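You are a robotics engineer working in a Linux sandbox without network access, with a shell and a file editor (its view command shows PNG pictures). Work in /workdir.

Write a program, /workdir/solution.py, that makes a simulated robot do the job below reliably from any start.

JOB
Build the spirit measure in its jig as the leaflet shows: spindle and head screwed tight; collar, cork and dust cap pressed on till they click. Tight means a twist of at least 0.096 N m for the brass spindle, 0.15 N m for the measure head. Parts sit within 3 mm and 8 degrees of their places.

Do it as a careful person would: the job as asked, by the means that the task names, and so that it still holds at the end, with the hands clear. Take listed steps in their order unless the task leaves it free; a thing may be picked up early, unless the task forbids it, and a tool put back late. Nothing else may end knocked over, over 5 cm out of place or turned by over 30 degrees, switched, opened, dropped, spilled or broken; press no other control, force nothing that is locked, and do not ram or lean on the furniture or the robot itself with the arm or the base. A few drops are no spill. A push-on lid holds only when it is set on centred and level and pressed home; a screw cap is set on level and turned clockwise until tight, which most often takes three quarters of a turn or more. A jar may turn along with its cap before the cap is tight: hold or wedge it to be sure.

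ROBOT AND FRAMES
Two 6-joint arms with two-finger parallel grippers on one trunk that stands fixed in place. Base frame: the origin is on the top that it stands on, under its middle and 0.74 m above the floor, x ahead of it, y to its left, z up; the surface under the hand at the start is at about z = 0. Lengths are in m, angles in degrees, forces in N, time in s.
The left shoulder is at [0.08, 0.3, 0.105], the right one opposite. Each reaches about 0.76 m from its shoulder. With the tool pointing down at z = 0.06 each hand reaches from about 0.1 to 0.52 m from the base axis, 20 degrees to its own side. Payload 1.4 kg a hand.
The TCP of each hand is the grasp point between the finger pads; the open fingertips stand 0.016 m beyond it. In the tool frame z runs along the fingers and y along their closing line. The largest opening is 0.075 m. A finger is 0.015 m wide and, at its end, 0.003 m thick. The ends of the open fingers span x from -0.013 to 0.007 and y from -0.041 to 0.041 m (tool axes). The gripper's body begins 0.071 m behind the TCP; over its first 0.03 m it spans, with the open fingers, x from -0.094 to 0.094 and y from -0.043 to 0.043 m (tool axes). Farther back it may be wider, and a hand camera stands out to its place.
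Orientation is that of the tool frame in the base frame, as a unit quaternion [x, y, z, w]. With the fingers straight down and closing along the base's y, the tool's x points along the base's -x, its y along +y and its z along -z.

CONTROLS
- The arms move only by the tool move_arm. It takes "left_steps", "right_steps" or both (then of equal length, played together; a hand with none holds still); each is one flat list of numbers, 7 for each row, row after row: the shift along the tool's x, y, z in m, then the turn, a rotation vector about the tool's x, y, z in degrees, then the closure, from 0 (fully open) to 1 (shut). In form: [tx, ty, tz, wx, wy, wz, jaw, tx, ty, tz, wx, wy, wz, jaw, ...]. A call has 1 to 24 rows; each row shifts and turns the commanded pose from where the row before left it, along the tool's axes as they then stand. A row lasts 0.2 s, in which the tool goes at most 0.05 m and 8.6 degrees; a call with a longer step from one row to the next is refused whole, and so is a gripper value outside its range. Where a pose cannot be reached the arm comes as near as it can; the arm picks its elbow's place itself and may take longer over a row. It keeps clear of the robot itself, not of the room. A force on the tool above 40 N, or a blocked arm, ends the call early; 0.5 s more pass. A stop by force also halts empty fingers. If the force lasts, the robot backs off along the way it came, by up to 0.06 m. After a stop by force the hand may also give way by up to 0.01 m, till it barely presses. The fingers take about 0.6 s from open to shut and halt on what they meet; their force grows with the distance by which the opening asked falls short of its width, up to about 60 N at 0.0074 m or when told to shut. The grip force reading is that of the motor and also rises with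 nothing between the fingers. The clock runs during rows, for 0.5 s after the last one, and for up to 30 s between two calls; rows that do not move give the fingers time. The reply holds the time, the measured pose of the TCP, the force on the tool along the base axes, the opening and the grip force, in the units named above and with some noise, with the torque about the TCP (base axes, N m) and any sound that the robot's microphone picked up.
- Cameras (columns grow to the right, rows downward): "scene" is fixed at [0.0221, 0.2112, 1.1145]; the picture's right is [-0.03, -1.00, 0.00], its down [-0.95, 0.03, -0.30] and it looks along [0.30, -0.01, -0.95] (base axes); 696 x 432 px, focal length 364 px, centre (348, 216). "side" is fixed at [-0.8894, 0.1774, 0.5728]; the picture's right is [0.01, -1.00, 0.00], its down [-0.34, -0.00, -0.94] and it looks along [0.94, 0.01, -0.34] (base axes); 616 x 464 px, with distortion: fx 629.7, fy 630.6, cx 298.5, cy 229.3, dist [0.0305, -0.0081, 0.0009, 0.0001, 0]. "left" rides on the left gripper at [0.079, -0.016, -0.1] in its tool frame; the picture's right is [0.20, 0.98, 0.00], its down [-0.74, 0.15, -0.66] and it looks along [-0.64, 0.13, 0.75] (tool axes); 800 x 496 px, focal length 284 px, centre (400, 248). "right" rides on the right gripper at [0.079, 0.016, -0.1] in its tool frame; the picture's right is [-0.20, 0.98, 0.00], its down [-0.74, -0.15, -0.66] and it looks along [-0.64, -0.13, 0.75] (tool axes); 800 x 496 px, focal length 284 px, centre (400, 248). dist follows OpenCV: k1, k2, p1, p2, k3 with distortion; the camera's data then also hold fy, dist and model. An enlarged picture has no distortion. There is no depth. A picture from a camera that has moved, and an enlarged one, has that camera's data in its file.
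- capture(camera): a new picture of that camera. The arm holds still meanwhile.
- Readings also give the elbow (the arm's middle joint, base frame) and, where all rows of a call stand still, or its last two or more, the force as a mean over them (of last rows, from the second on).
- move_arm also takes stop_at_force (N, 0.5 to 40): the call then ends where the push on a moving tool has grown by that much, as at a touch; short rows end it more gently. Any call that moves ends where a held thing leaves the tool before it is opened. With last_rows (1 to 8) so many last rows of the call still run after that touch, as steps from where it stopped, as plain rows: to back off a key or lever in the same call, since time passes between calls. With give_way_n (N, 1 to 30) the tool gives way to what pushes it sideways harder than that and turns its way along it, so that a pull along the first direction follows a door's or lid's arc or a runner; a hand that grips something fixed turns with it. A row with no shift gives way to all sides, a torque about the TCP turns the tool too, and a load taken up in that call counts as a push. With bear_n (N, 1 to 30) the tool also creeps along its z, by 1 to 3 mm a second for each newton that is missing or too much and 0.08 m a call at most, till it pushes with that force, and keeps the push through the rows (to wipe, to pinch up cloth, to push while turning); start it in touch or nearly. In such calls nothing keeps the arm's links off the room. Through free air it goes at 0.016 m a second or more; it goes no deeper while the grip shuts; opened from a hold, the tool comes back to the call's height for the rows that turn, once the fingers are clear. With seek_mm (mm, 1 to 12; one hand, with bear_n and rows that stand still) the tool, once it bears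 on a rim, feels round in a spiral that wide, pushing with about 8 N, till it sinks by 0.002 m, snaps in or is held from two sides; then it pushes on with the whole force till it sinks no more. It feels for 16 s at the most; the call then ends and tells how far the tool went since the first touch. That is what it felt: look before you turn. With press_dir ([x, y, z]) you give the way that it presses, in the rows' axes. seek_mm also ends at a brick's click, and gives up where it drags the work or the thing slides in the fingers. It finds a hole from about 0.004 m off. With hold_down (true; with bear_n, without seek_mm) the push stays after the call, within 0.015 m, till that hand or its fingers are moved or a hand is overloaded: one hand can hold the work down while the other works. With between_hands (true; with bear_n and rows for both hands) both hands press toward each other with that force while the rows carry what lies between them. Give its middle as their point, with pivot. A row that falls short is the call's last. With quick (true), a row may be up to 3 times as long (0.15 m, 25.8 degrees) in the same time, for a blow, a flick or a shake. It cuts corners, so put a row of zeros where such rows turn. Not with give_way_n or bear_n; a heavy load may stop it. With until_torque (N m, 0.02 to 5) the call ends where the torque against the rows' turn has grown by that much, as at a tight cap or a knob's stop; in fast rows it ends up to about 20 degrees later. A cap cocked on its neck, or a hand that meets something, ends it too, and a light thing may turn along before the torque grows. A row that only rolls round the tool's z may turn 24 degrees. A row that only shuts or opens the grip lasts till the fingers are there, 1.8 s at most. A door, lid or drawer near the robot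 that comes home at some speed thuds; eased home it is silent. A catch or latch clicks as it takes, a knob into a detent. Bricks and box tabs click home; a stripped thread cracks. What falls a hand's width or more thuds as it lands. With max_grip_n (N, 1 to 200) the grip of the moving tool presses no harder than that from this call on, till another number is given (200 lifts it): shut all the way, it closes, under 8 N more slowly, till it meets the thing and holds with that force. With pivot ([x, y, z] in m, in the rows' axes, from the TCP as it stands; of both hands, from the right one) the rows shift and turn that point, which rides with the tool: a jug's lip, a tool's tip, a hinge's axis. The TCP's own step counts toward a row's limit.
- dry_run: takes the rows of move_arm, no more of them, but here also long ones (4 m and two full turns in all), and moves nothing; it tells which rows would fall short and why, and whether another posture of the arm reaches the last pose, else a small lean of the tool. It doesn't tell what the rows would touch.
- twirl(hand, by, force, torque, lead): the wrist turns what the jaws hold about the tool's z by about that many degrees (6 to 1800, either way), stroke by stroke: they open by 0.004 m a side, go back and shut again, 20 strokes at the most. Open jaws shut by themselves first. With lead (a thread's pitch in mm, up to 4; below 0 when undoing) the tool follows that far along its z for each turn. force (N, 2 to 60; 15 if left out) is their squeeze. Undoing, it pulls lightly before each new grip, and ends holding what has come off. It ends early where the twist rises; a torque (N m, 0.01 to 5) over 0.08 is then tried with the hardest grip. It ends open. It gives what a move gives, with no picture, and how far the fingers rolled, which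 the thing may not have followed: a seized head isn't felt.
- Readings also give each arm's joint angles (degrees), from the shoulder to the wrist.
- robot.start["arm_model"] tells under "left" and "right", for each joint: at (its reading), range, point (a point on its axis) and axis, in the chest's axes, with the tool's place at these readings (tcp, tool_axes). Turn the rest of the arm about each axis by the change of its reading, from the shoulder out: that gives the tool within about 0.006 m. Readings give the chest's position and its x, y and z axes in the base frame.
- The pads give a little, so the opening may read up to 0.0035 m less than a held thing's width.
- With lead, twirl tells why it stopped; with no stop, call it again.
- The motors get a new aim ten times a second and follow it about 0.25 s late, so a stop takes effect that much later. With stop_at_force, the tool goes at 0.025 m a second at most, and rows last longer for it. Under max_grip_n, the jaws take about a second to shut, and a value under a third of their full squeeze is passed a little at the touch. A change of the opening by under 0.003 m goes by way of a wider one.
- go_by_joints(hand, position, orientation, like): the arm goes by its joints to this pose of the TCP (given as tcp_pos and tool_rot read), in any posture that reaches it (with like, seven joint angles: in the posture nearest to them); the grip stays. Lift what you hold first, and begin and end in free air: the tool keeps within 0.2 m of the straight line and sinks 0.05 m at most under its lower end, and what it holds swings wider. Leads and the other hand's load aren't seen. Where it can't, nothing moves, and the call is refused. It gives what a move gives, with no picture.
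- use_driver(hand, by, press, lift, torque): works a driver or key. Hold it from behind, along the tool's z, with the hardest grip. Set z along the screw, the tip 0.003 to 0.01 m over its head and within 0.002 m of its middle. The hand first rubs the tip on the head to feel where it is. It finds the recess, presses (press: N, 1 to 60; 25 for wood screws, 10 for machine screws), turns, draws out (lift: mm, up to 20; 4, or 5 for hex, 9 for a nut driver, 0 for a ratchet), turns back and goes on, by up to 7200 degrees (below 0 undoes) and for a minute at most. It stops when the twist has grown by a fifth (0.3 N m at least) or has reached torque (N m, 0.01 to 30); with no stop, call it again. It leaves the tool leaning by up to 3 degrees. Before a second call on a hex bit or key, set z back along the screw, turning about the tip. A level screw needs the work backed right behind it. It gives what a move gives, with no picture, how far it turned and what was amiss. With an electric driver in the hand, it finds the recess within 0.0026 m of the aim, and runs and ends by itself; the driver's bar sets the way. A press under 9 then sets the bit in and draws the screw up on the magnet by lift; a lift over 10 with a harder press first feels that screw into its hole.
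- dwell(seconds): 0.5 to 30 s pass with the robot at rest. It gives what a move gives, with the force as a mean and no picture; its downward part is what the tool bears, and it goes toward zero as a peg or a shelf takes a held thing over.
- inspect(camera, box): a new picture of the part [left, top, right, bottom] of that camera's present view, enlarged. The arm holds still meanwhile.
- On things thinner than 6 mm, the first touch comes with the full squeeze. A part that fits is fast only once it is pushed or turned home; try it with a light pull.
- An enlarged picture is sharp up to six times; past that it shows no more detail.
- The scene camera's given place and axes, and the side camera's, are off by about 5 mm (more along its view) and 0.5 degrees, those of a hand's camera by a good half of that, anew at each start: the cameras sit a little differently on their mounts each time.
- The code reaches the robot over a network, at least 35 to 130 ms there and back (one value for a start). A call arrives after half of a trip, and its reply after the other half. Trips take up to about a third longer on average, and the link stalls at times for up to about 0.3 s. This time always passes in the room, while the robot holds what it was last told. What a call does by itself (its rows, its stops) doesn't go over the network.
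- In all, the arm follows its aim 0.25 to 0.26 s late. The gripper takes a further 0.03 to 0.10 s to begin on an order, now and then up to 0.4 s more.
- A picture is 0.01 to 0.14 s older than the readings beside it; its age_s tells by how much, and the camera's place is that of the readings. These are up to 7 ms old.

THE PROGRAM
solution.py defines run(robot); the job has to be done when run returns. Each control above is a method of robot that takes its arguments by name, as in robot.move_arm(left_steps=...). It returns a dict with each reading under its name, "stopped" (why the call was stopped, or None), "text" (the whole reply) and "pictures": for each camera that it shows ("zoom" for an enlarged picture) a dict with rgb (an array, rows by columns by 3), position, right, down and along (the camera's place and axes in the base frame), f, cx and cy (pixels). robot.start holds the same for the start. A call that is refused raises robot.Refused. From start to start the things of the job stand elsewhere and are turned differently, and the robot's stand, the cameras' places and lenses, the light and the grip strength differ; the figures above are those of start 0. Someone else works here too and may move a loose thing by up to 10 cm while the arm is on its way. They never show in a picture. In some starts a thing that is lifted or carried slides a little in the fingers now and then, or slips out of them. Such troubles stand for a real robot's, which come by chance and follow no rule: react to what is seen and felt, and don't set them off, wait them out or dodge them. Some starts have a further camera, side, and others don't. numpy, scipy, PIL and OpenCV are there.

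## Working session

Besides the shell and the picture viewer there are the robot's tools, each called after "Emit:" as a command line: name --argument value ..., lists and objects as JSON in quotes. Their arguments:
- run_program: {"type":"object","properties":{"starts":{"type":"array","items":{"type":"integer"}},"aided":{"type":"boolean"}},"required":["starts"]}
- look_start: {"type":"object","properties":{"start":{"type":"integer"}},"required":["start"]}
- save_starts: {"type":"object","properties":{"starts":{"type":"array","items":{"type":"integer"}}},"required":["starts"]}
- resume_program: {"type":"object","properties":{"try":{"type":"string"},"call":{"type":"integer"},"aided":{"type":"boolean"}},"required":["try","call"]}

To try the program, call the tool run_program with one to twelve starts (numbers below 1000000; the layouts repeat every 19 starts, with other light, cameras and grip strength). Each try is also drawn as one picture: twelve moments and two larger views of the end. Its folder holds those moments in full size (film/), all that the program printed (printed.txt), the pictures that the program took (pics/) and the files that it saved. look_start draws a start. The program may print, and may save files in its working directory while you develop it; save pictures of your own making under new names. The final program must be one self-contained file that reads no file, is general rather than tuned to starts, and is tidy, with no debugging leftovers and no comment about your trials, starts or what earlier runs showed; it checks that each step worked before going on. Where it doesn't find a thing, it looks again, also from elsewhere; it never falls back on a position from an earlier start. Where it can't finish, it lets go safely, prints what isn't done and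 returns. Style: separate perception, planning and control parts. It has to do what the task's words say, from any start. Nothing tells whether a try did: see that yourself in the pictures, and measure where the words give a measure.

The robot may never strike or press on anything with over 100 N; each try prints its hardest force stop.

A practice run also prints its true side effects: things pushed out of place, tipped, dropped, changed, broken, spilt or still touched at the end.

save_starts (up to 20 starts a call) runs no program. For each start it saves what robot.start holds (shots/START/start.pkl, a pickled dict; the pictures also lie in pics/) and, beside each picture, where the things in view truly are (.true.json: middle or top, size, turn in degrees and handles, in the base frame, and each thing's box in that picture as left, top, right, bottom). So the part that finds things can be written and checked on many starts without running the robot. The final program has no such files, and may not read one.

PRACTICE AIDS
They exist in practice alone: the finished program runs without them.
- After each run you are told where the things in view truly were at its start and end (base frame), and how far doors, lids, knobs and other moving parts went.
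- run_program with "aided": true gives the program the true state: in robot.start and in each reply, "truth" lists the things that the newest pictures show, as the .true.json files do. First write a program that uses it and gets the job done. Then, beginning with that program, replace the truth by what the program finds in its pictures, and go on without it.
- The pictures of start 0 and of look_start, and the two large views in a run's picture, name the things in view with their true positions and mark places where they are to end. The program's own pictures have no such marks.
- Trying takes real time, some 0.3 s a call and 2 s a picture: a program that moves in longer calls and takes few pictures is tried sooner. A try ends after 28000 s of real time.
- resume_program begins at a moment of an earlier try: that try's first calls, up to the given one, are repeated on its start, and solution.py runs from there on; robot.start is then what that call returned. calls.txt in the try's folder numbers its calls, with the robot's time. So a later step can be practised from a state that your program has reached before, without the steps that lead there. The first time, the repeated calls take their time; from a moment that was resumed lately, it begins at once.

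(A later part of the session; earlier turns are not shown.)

View /workdir/runs/039_start338/film.png

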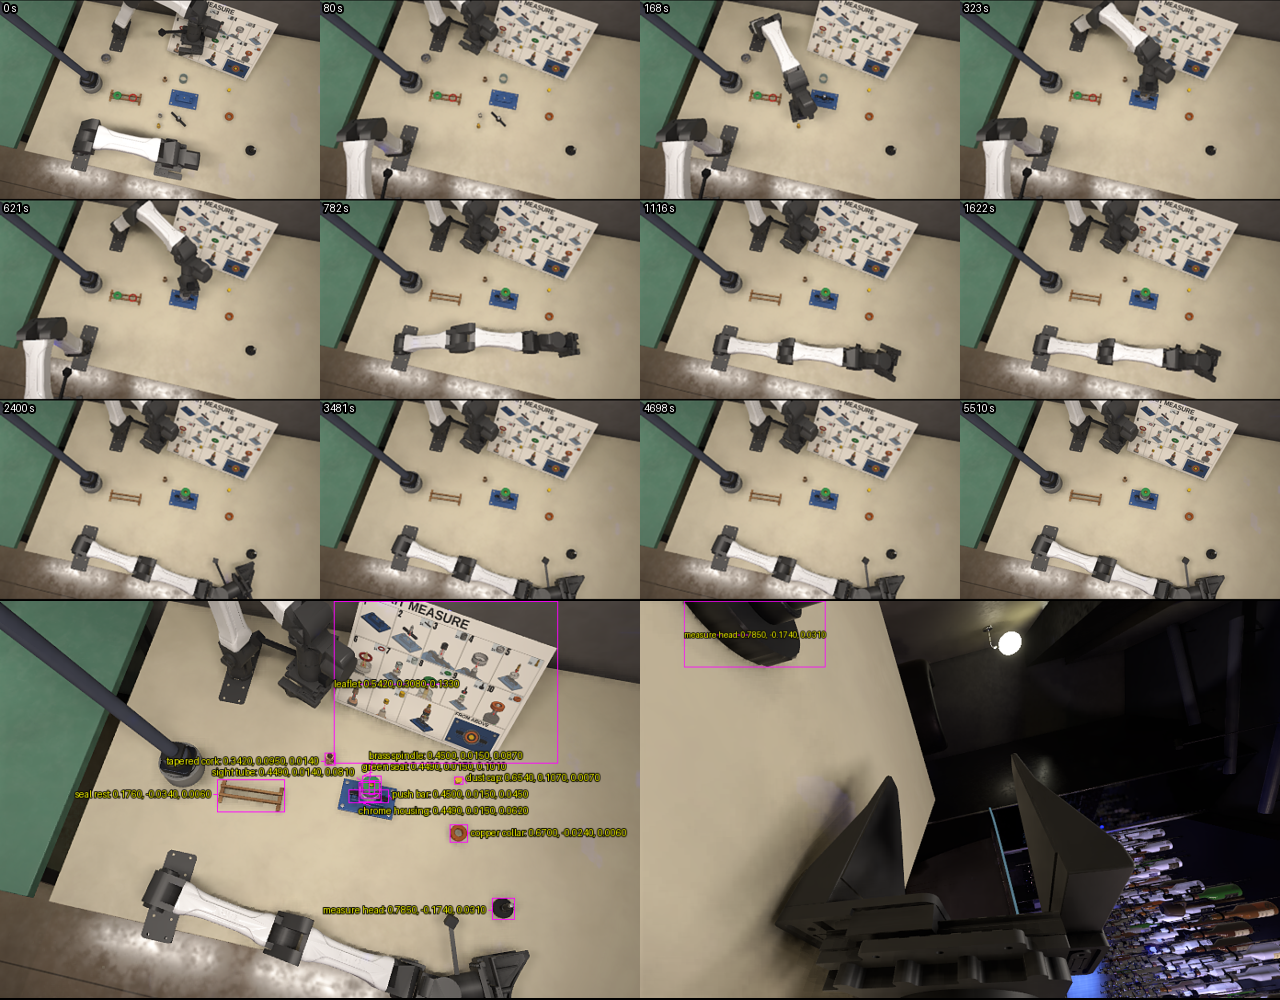

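```bash
cd /workdir && ls && wc -l sol/* && cat sol/j_arm.py
```

```text
mk.sh
pics
runs
shots
show.py
sol
solution.py
src
start0
tidy.py
tmp
   111 sol/a_base.py
   148 sol/b_shapes.py
   279 sol/c_things.py
   206 sol/d_edges.py
   171 sol/e_find.py
   115 sol/f_jig.py
   126 sol/f_parts.py
    85 sol/g_calib.py
   154 sol/g_survey.py
   126 sol/g_views.py
   354 sol/h_plan.py
   359 sol/i_carry.py
   292 sol/j_arm.py
    61 sol/m_scout.py
    80 sol/n_hands.py
   392 sol/o_fitter.py
   227 sol/p_builder.py
  3286 total

# ======================================================================================
# Control
# ======================================================================================

class Friction:
    """By how much an arm's joints trail their command. It grows with the load and is learned on the way."""
    WIDTH = np.array([.56, .56, .56, 1.27, 1.24, 1.02]) * DEG
    WIDTH_PER_TORQUE = np.array([0, .132, .132, .33, .33, 0]) * DEG
    SAG_PER_TORQUE = np.array([0, -.03, -.025, -.05, 0, 0]) * DEG
    PULSE_START = np.array([.08, 0, -.16, -.24, -.06, -.17]) * DEG
    PULSE_GAIN = np.array([.53, .9, .76, .6, .64, .57])

    def __init__(self, hand):
        self.hand, self.sag, self.width, self.local = hand, np.zeros(6), self.WIDTH.copy(), np.zeros((2, 6))

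    def lead(self, joints, way):
        """The command's lead over joints that turn the given way, from -1 through 0 to 1."""
        torques = Chain(self.hand, joints).gravity_torques()
        return self.sag + self.SAG_PER_TORQUE * torques + way * (self.width + self.WIDTH_PER_TORQUE * abs(torques))

    def pulse(self, joints, change, way):
        """The lead which, kept up for two rows, turns resting joints by a small change."""
        excess = np.minimum(abs(change) / self.PULSE_GAIN, abs(change) + 0.5 * DEG)
        return self.lead(joints, way) + way * (self.PULSE_START + self.local[(way > 0) * 1, range(6)] + excess)

    def learn_move(self, way, short):
        short = np.clip(short, -DEG, DEG) * abs(way)
        self.sag, self.width = self.sag + 0.08 * short, self.width + 0.12 * short * way
        self.local *= 0.7

    def learn_pulse(self, way, short):
        short = np.clip(short * way, -0.4 * DEG, 0.4 * DEG) / self.PULSE_GAIN
        self.local[(way > 0) * 1, range(6)] += 0.45 * short
        self.local[(way <= 0) * 1, range(6)] += 0.15 * short


class Arm:
    """One arm, moved in true poses. It leads its sticky joints by as much as they trail."""

    def __init__(self, robot, hand, room):
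        self.robot, self.hand, self.room, self.calibration = robot, hand, room, room.calibration
        self.joints, self.sense = read_joints(hand, robot.start), np.zeros(6)
        self.opening = robot.start[hand + '_gripper_width']
        self.load, self.sounds = None, []
        self.friction = Friction(hand)
        self.command, self.closure = self.joints.copy(), 0.0
        self._commanded_pose, self._reading = read_pose(hand, robot.start), robot.start
        self._lens = robot.start['pictures'][hand]
        self.mount = self._given_mount = inverse(Chain(hand, self.joints).tool) @ camera_pose(self._lens)
        room.arms[hand] = self.bulk()

    # ---- state

    @property
    def chain(self):
        return self.calibration.chain(self.hand, self.joints, self.sense)

    @property
    def pose(self):
        return self.chain.tool

    @property
    def stretched(self):
        return self.joints[2] < STRETCHED

    @property
    def fingers(self):
        return Fingers(self.opening), self.pose

    def spheres(self):
        """The hand and its load in the tool frame."""
        spheres = hand_spheres(self.hand, max(self.opening, FULL_OPENING * (1 - self.closure)))
        return spheres if self.load is None else np.vstack([spheres, load_spheres(*self.load)])

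    def bulk(self):
        """The whole arm, coarsely, in the base frame."""
        tool = moved_spheres(self.pose, hand_spheres(self.hand, self.opening))
        return np.vstack([tool[tool[:, 3] > 7 * MM], link_spheres(self.chain)])

    def _note_joints(self, joints):
        self.sense, self.joints = sense_after(self.sense, joints - self.joints), joints

    def _take(self, reading):
        self._reading, self.opening = reading, reading[self.hand + '_gripper_width']
        self._note_joints(read_joints(self.hand, reading))
        self._listen(reading)

    def _listen(self, reply):
        for line in re.findall(r'heard: (.*)', reply['text']):
            self.sounds += re.findall(r'[a-z]+', line)

    # ---- pictures

    def look(self, points=None, margin=10 * MM):
        """A picture of the hand's camera, enlarged round the points if there are any."""
        if points is None:
            reply = self.robot.capture(camera=self.hand)
        else:
            wide = View(self._lens, self.pose @ self.mount)
            reply = self.robot.inspect(camera=self.hand, box=zoom_box(wide, points, margin))
        self._listen(reply)
        picture = reply['pictures'][self.hand if points is None else 'zoom']
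        tool = camera_pose(picture) @ inverse(self._given_mount)
        self._note_joints(joints_near(self.hand, self.joints, tool, 0.3 * DEG))
        return View(picture, self.pose @ self.mount)

    # ---- rows

    def play(self, commands, opening=None, **options):
        """Plays a row for each set of commanded motor angles, and then one that sets the opening."""
        commands = np.clip(commands, LOWEST - 3.5 * DEG, HIGHEST + 3.5 * DEG)
        rows, pose = [], self._commanded_pose
        for joints in commands:
            move = untwist(inverse(pose) @ Chain(self.hand, joints).tool)
            count = int(max(np.linalg.norm(move[:3]) / 0.048, np.linalg.norm(move[3:]) / (8.4 * DEG))) + 1
            for following in [pose @ twist(move * k / count) for k in range(1, count + 1)]:
                step = np.round(untwist(inverse(pose) @ following), 9)
                rows.append([*step[:3], *np.degrees(step[3:]), self.closure])
                pose = following
        if opening is not None:
            self.set_opening(opening)
            rows.append([0] * 6 + [self.closure])
        self.command, self._commanded_pose = commands[-1], pose
        for first in range(0, len(rows), 24):
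            steps = [float(value) for row in rows[first:first + 24] for value in row]
            reading = self.robot.move_arm(**{self.hand + '_steps': steps}, **options)
            self._take(reading)
            DATA.append(('call', CLOCK[0], self.hand, self.command, self.joints, reading[self.hand + '_wrist_force'], reading[self.hand + '_wrist_torque'], self.opening))
            stopped = reading['stopped'] or 'out of reach' in reading['text']
            if stopped:
                self._commanded_pose = read_pose(self.hand, reading)
                self.relax()
                break
        if self.load is not None and ('left the tool' in str(reading['stopped']) or self.opening < 2.5 * MM):
            self.load = None
            raise Dropped(f'the {self.hand} hand lost its part')
        if stopped:
            raise Stopped(f'the {self.hand} hand was stopped')

    def relax(self):
        """Commands the pose where the arm stands. Rows add up with small errors, which this also clears."""
        command = np.clip(self.relaxed(), LOWEST - 3.5 * DEG, HIGHEST + 3.5 * DEG)
        pose = Chain(self.hand, command).tool
        with suppress(self.robot.Refused):
            self._take(self.robot.go_by_joints(
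                hand=self.hand, position=pose[:3, 3].tolist(), like=self._reading[self.hand + '_joint angles'],
                orientation=Rotation.from_matrix(pose[:3, :3]).as_quat().tolist()))
            self.command, self._commanded_pose = command, pose

    def relaxed(self):
        """The command under which the arm stays where it is and pushes on nothing."""
        return self.joints + self.friction.lead(self.joints, 0)

    def set_opening(self, opening):
        """Sets the opening that the next rows ask for."""
        self.closure = float(np.clip(1 - opening / FULL_OPENING, 0, 1))

    def open_to(self, opening):
        self.load = None
        self.play([self.relaxed()], opening)

    def shut(self, force):
        self.set_opening(0)
        self.play([self.command] * 2, max_grip_n=force)

    # ---- moves

    def joints_along(self, poses):
        """The motor angles from here through the poses, and the way that each joint last turns."""
        path, sense = [self.joints], self.sense
        for pose in poses:
            joints = self.calibration.motor_joints(self.hand, pose, 9 * DEG)
            if joints is None:
                raise Failure(f'the {self.hand} hand cannot reach that far')
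            play = self.calibration.play(self.hand)
            sense = sense_after(sense, joints - play * sense - path[-1])
            joints = joints - play * sense
            rows = int(abs(joints - path[-1])[1:3].max() / ((2 if joints[2] < STRETCHED else 6) * DEG)) + 1
            path += list(np.linspace(path[-1], joints, rows + 1)[1:])
        path = np.array(path)
        return np.vstack([path[:-1], path[-1] + 0.3 * (path[-2] - path[-1]), path[-1]]), sense

    def commands_along(self, path):
        way = np.clip(np.diff(path, axis=0) / (0.04 * DEG), -1, 1)
        return [joints + self.friction.lead(joints, w) for joints, w in zip(path[1:], way)], way[-1]

    def bearing(self, joints, point, force):
        """The extra lead with which the joints push at a point of the tool with a force."""
        chain = Chain(self.hand, joints)
        return chain.jacobian(apply(chain.tool, point))[:3].T @ force / STIFFNESS

    def follow(self, poses, free=True):
        """Goes through the poses, one row each, and comes to rest at the last."""
        path, sense = self.joints_along(poses)
        commands, way = self.commands_along(path)
        self.play([*commands, commands[-1], path[-1] + self.friction.lead(path[-1], 0)])
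        self.sense, short = sense, path[-1] - self.joints
        if free and abs(short).max() < 2 * DEG:
            steady = (abs(path[-1] - path[max(0, len(path) - 6)]) > 1.5 * DEG) & (abs(way) == 1)
            self.friction.learn_move(way * steady, short)
            DATA.append(('move', self.hand, way * steady, short, path[-1] - path[-3]))
        elif free:  #dev
            note('SHORT', short / DEG)

    def travel(self, goal):
        """Goes to the goal by a free way."""
        self.follow(Route(self.room, self.hand, self.pose, goal, self.spheres()).poses())
        self.relax()

    def slide(self, goal, step=12 * MM, free=True):
        """Goes to the goal in a straight line."""
        self.follow(straight_path(self.pose, goal, step), free)

    def glide(self, start, goal):
        """Takes the fingertips along a straight line, tilting the hand where the wrist needs that."""
        self.follow([tilted_into_reach(self.room, self.hand, pose) for pose in straight_path(start, goal, 12 * MM)])

    def withdraw(self, shift):
        self.glide(self.pose, shifted(self.pose, shift))

    def nudge(self, change):
        """Turns joints by small angles with a short pulse, which friction does not swallow."""
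        start, way = self.joints, np.sign(change) * (abs(change) > 0.06 * DEG)
        pulse = start + self.friction.pulse(start, change, way)
        self.play([pulse, pulse, self.relaxed() + change * abs(way)])
        self.friction.learn_pulse(way, start + change - self.joints)
        DATA.append(('nudge', self.hand, change, self.joints - start))

    def dip(self, point, depth):
        """Lowers or lifts a point of the tool by the shoulder alone, so that the other joints stay stuck."""
        chain, way = self.chain, np.eye(6)[1] * np.sign(depth)
        change = way * abs(depth / chain.jacobian(apply(chain.tool, point))[2, 1])
        start = self.joints + self.friction.lead(self.joints, way)
        commands = [start + change * share for share in (.35, .7, 1, 1)]
        self.play([*commands, commands[-1] - way * 0.5 * DEG])

    def before_dip(self, pose, point, depth):
        """The pose from which a dip of that depth leads to the given one."""
        chain = self.chain
        angle, pivot = depth / chain.jacobian(apply(pose, point))[2, 1], frame(None, chain.points[1])
        return pivot @ twist(np.r_[0, 0, 0, chain.axes[1] * angle]) @ inverse(pivot) @ pose

    def wiggle(self):
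        """Eases the wrist's friction to each side in turn, so that a bevel can guide what is lowered onto it."""
        ease = 0.9 * (self.friction.lead(self.joints, 1) - self.friction.lead(self.joints, 0))
        middle = self.command + np.eye(6)[1] * 0.5 * DEG
        ways = [(0, 0, 0, pitch, yaw, 0) for pitch, yaw in ((1, 1), (1, -1), (-1, -1), (-1, 1))]
        self.play([*(middle + ease * np.repeat(ways, 2, 0)), self.command])

    def lean_on(self, point, force, rows=3):
        """Pushes at a point of the tool with a force, by commanding each joint to bear its share."""
        start, goal = self.command, self.relaxed() + self.bearing(self.joints, point, force)
        self.play([start + (goal - start) * (k + 1) / rows for k in range(rows)])

    def turn(self, poses, point, force):
        """Turns about the vertical from the first pose through the others while pushing.

        Gives the torque about the turn's axis that the joints then bear beyond their friction.
        """
        path = np.delete(self.joints_along(poses)[0], [0, -2], 0)
        commands, _ = self.commands_along(path)
        commands = [command + self.bearing(joints, point, force) for command, joints in zip(commands, path[1:])]
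        self.play([*commands, commands[-1]])
        rates = (path[-1] - path[-2]) / abs(wrap(yaw_of(poses[-1]) - yaw_of(poses[-2])))
        return STIFFNESS * (path[-1] - self.joints) @ rates

    def correction(self, goal, point, slack=1.0 * DEG):
        """The joint changes that take a point of the tool to where it is in the goal pose.

        Few joints are used where the orientation allows it, since each one that moves adds scatter.
        """
        chain = self.chain
        here = apply(chain.tool, point)
        miss = np.r_[apply(goal, point) - here, untwist(goal @ inverse(chain.tool))[3:]]
        jacobian = chain.jacobian(here)
        for used in ([3, 4], [1, 3, 4], [1, 3, 4, 5], [0, 1, 3, 4, 5], [1, 2, 3, 4, 5]):
            weights = np.repeat([1 / (0.1 * MM), 1 / slack], 3)
            change = np.zeros(6)
            change[used] = np.linalg.lstsq(jacobian[:, used] * weights[:, None], miss * weights, rcond=None)[0]
            left = miss - jacobian @ change
            if np.linalg.norm(left[:3]) < 0.5 * MM and np.linalg.norm(left[3:]) < slack:
                break
        else:
            change = np.linalg.solve(jacobian.T @ jacobian + 1e-7 * np.eye(6), jacobian.T @ miss)
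        way = np.sign(change) * (abs(change) > 0.08 * DEG)
        return change - self.calibration.play(self.hand) * (way - self.sense) * abs(way) * 0.5


def sense_after(sense, turn):
    """Where joints stand in their play, from -1 to 1, after the motors have turned."""
    return np.clip(sense + turn / (0.2 * DEG) * (abs(turn) > 0.05 * DEG), -1, 1)
```

```bash
cd /workdir && cat sol/n_hands.py sol/p_builder.py
```

```text
class Handler:
    """Takes parts from the table and puts them down."""
    GRIP = 20

    def __init__(self, room, inspector):
        self.room, self.inspector = room, inspector

    def take(self, arm, name, grasp, fit):
        """Takes the part over which the hand hovers, and lifts it."""
        try:
            self.reach(arm, name, grasp, fit)
            self.grip(arm, name, grasp)
        except Failure:
            self.room.mishaps.append(grasp.pose)
            self.room.astray.add(name)
            raise
        del self.room.loose[name]
        if not stands(grasp.part):
            self.room.astray.add(name)
        arm.withdraw(grasp.retreat)
        if not self.inspector.measure_hold(arm, name, 0.7 * MM):
            self.inspector.measure_hold(arm, name, 2.5 * MM)

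    def reach(self, arm, name, grasp, fit):
        tip, slides = UP * FINGERTIP, 0
        if np.linalg.norm(apply(grasp.hover - arm.pose, tip)[:2]) > 5 * MM:
            arm.slide(grasp.hover)
        for attempt in range(12):
            miss = rot_z(-grasp.heading) @ apply(grasp.aim - arm.pose, tip)
            note('reach', miss * 1000)
            upward = 2.2 if arm.stretched else 1.0 if grasp.grip < 2 * MM else 1.6
            if np.all(abs(miss) < np.r_[2.5, np.array([2, upward]) * np.clip(attempt / 4, 1, 2)] * MM):
                return
            if np.linalg.norm(miss) < (25 if slides and arm.stretched else 8) * MM:
                arm.nudge(arm.correction(grasp.aim, tip, (5 if arm.stretched else 2) * DEG))
                continue
            slides += 1
            if slides > 3:
                break
            arm.slide(grasp.pose)
            fit = self.inspector.locate(arm, name, fit)
            if fit is None:
                raise Failure(f'the {name} is no longer there')
            grasp.part = fit.pose
        raise Failure(f'the fingers do not get to the {name}')

    def grip(self, arm, name, grasp):
        held = centred(SHAPES[name], inverse(arm.pose) @ grasp.part)
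        arm.shut(self.GRIP)
        note('shut', name, arm.opening * 1000, arm._reading[arm.hand + '_finger_force'])
        if not -4.5 * MM < arm.opening - grasp.width < 2 * MM:
            raise Failure(f'the fingers missed the {name}')
        arm.load = SHAPES[name], held

    def put_down(self, arm, name, put):
        def goal():
            return release_pose(name, arm.load[1], put.heading, put.tilt, put.part[:3, 3])

        shape = SHAPES[name]
        arm.travel(shifted(goal(), put.retreat))
        self.inspector.check_hold(arm, name, arm.look(part_corners(name, arm.pose @ arm.load[1])))
        arm.slide(shifted(goal(), UP * 5 * MM))
        middle = shape.middle(arm.load[1])
        for _ in range(5):
            before = apply(arm.pose, middle)[2]
            arm.dip(middle, 4 * MM)
            note('lower', shape.lowest(arm.pose @ arm.load[1]) * 1000, tip_height(arm.pose) * 1000, 'lean', lean_of(arm.pose @ arm.load[1]) / DEG)
            if before - apply(arm.pose, middle)[2] < 1.5 * MM:
                break
        part = arm.pose @ arm.load[1]
        if stands(part):
            self.room.loose[name] = upright(part[:3, 3] * [1, 1, 0], yaw_of(part))
        else:
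            self.room.loose[name] = part
            self.room.astray.add(name)
        arm.open_to(wide_opening(arm.opening))
        arm.withdraw(put.retreat)
        TRUE(name, True)


class Builder:
    """Leads through the job: fetches and fits each part in the leaflet's order, and makes good what goes wrong."""
    ATTEMPTS = 24

    def __init__(self, robot):
        self.room = Room(Calibration())
        self.arms = {hand: Arm(robot, hand, self.room) for hand in SIDES}
        self.lookout = Lookout(robot, self.room, self.arms)
        self.inspector = Inspector(self.room)
        self.scout = Scout(self.room, self.arms, self.lookout)
        self.handler = Handler(self.room, self.inspector)
        self.hands = []    # those that know where they are
        self.arm = None    # the one that is not parked

    @property
    def over_jig(self):
        return np.linalg.norm((self.arm.pose - self.room.jig)[:2, 3]) < 0.06

    def park(self):
        if self.arm is not None:
            self.arm.travel(parking_pose(self.room, self.arm.hand))
            self.room.arms[self.arm.hand], self.arm = self.arm.bulk(), None

    def use(self, hand):
        if self.arm is not self.arms[hand]:
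            self.park()
            self.arm = self.arms[hand]
        return self.arm

    def prepare(self):
        """Finds the things on the table and the arms' errors."""
        room, lookout = self.room, self.lookout
        self.scout.find_fixtures()
        for hand in SIDES:
            self.use(hand)
        self.park()
        sight = lookout.scene_sight(3)
        lookout.note_fixtures(sight)
        lookout.survey(sight)
        for hand in sorted(SIDES, key=lambda hand: -reach_to(hand, room.jig[:3, 3])):
            if self.scout.calibrate(self.use(hand)):
                self.hands.insert(0, hand)
        if not self.hands:
            raise Failure('neither hand can make out the jig')
        self.sweep(STEPS)

    def sweep(self, names):
        for hand in self.hands:
            if not all(self.room.knows(name) for name in names):
                self.scout.sweep(self.use(hand), names)

    def refit(self, fitter):
        hand, held = plan_retake(self.room, fitter.name, self.hands)
        fitter.refit(self.use(hand), held)

    def look_from_above(self, _):
        self.park()
        self.lookout.survey(self.lookout.scene_sight(3))

    def look_in_jig(self, fitter):
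        hand, held = plan_retake(self.room, fitter.name, self.hands)
        fitter.look_for(self.use(hand), held)

    def look_on_jig(self, fitter):
        for ledge in Jig.LEDGES:
            with suppress(Failure):
                self.identify(fitter.name, self.room.jig @ upright(ledge))
                return

    def look_everywhere(self, fitter):
        self.sweep([fitter.name])

    def search(self, fitter):
        """Looks for a lost part in one way after another, first where it most likely is."""
        name, room = fitter.name, self.room
        room.astray.add(name)
        looks = [self.look_from_above, self.look_in_jig, self.look_on_jig, self.look_everywhere]
        if self.arm is not None:
            self.lookout.look_around(self.arm)
            if not room.knows(name, CLEAR_MERIT):
                room.loose.pop(name, None)
            if self.over_jig:
                looks[:2] = self.look_in_jig, self.look_from_above
        for look in looks:
            if name not in room.built and not room.knows(name):
                with suppress(Failure):
                    look(fitter)

    def identify(self, name, guess):
        """Has a close look at how a part lies that may be at about that pose."""
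        room, middle = self.room, SHAPES[name].middle(guess)
        room.loose[name] = guess
        try:
            hand, pose = plan_inspection(room, name, guess, self.hands)
            self.use(hand).set_opening(FULL_OPENING)
            self.arm.travel(pose)
            part = self.inspector.identify(self.arm, name, [middle], 20 * MM, room.level(middle))
        finally:
            del room.loose[name]
        if part is None:
            room.mistaken.append((name, middle))
            raise Failure(f'the {name} is not where it was seen')
        room.make_sure(name, upright(part[:3, 3], yaw_of(part)) if stands(part) else part)

    def pick(self, name, take):
        """Takes a loose part; False if a closer look calls for another grasp."""
        room, arm = self.room, self.use(take.hand)
        note('grasp', take.hand, take.tilt / DEG, take.heading / DEG, 'grip', take.grip * 1000)
        arm.set_opening(wide_opening(take.width))
        room.loose[name] = room.loose[name] if stands(take.part) else take.part
        arm.travel(take.hover)
        self.lookout.look_around(arm)
        if np.linalg.norm((room.loose[name] - take.part)[:3, 3]) > 25 * MM:
            return False
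        fit = self.inspector.pinpoint(arm, name)
        take = plan_grasp(room, take.hand, name, fit.pose, take.heading, take.tilt, take.grip, room.LEEWAY)
        if take is not None:
            self.handler.take(arm, name, take, fit)
        return take is not None

    def fetch(self, name):
        """Takes a standing part, by way of a nearer place if need be; True once a hand holds it for the jig."""
        for _ in range(6):
            take, put = self.planned(plan_transfer, name)
            if self.pick(name, take):
                if put is None:
                    return True
                self.handler.put_down(self.arm, name, put)
            if name in self.room.astray:
                return False
        raise Failure(f'the {name} cannot be taken')

    def stand_up(self, name):
        """Takes a fallen part and puts it down upright, or a quarter turn nearer to that."""
        for _ in range(3):
            if self.pick(name, self.planned(plan_righting, name)):
                self.set_aside(name)
                return
        raise Failure(f'the {name} cannot be taken')

    def planned(self, planner, name):
        """A plan for a loose part. If there is none, the part is sought anew."""
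        try:
            return planner(self.room, name, self.hands)
        except Failure:
            del self.room.loose[name]
            raise

    def set_aside(self, name):
        self.room.astray.add(name)
        self.handler.put_down(self.arm, name, plan_put_down(self.room, name, self.arm.hand, self.arm.load[1]))

    def advance(self, fitter):
        """Goes on with a part from wherever it is."""
        name, room = fitter.name, self.room
        if fitter.entered:
            self.refit(fitter)
        elif self.arm is not None and self.arm.load is not None:
            if fitter.failures % 2 == 0 or name in room.astray:
                self.set_aside(name)
            else:
                fitter.fit(self.arm)
        elif name not in room.loose:
            self.search(fitter)
        elif fitter.on_rim:
            self.refit(fitter)
        elif name in room.astray:
            self.identify(name, room.loose[name])
        elif not stands(room.loose[name]):
            self.stand_up(name)
        elif self.fetch(name):
            fitter.fit(self.arm)

    def get_clear(self, fitter):
        """After a failure the hand rises clear of things. It leaves behind a part that has gone into the jig."""
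        arm, room = self.arm, self.room
        if fitter.entered:
            room.loose.setdefault(fitter.name, room.jig @ upright(UP * fitter.entry))
        if arm.load is None or fitter.entered:
            arm.open_to(min(arm.opening + 14 * MM, FULL_OPENING))
        clear = 65 * MM
        if self.over_jig:
            clear = max(stack_top(room), fitter.entry + SHAPES[fitter.name].height * (arm.load is None)) + 14 * MM
        rise = clear - moved_spheres(arm.pose, arm.spheres())[:, 2].min()
        if rise > 0:
            arm.withdraw(UP * rise)

    def build(self, name):
        fitter = Fitter(self.room, self.inspector, name)
        for _ in range(self.ATTEMPTS):
            try:
                self.advance(fitter)
            except Failure as failure:
                note('FAILURE', name, failure); TROUBLE(name, failure)
                print(f'{name}: {failure}; trying again')
                fitter.failures += 1
                if self.arm is not None:
                    with suppress(Failure):
                        self.get_clear(fitter)
            if name in self.room.built:
                return
        raise Failure(f'the {name} could not be fitted')

    def leave(self):
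        """Puts down what is still held and takes the hand away."""
        if self.arm is not None and self.arm.load is not None:
            with suppress(Exception):
                self.set_aside(next(name for name in STEPS if name not in self.room.built))
        for _ in range(3):
            with suppress(Exception):
                self.park()

    def run(self):
        try:
            self.prepare()
            for name in STEPS:
                note('=====', name); CHECKPOINT(name)
                self.build(name)
                TRUE(name, True)
        except Exception as trouble:
            import traceback; note(traceback.format_exc())  #dev
            print(f'Stopping: {trouble}.')
        self.leave()
        undone = [name for name in STEPS if name not in self.room.built]
        print('Not fitted: ' + ', '.join(undone) + '.' if undone else 'The spirit measure is built.')
```

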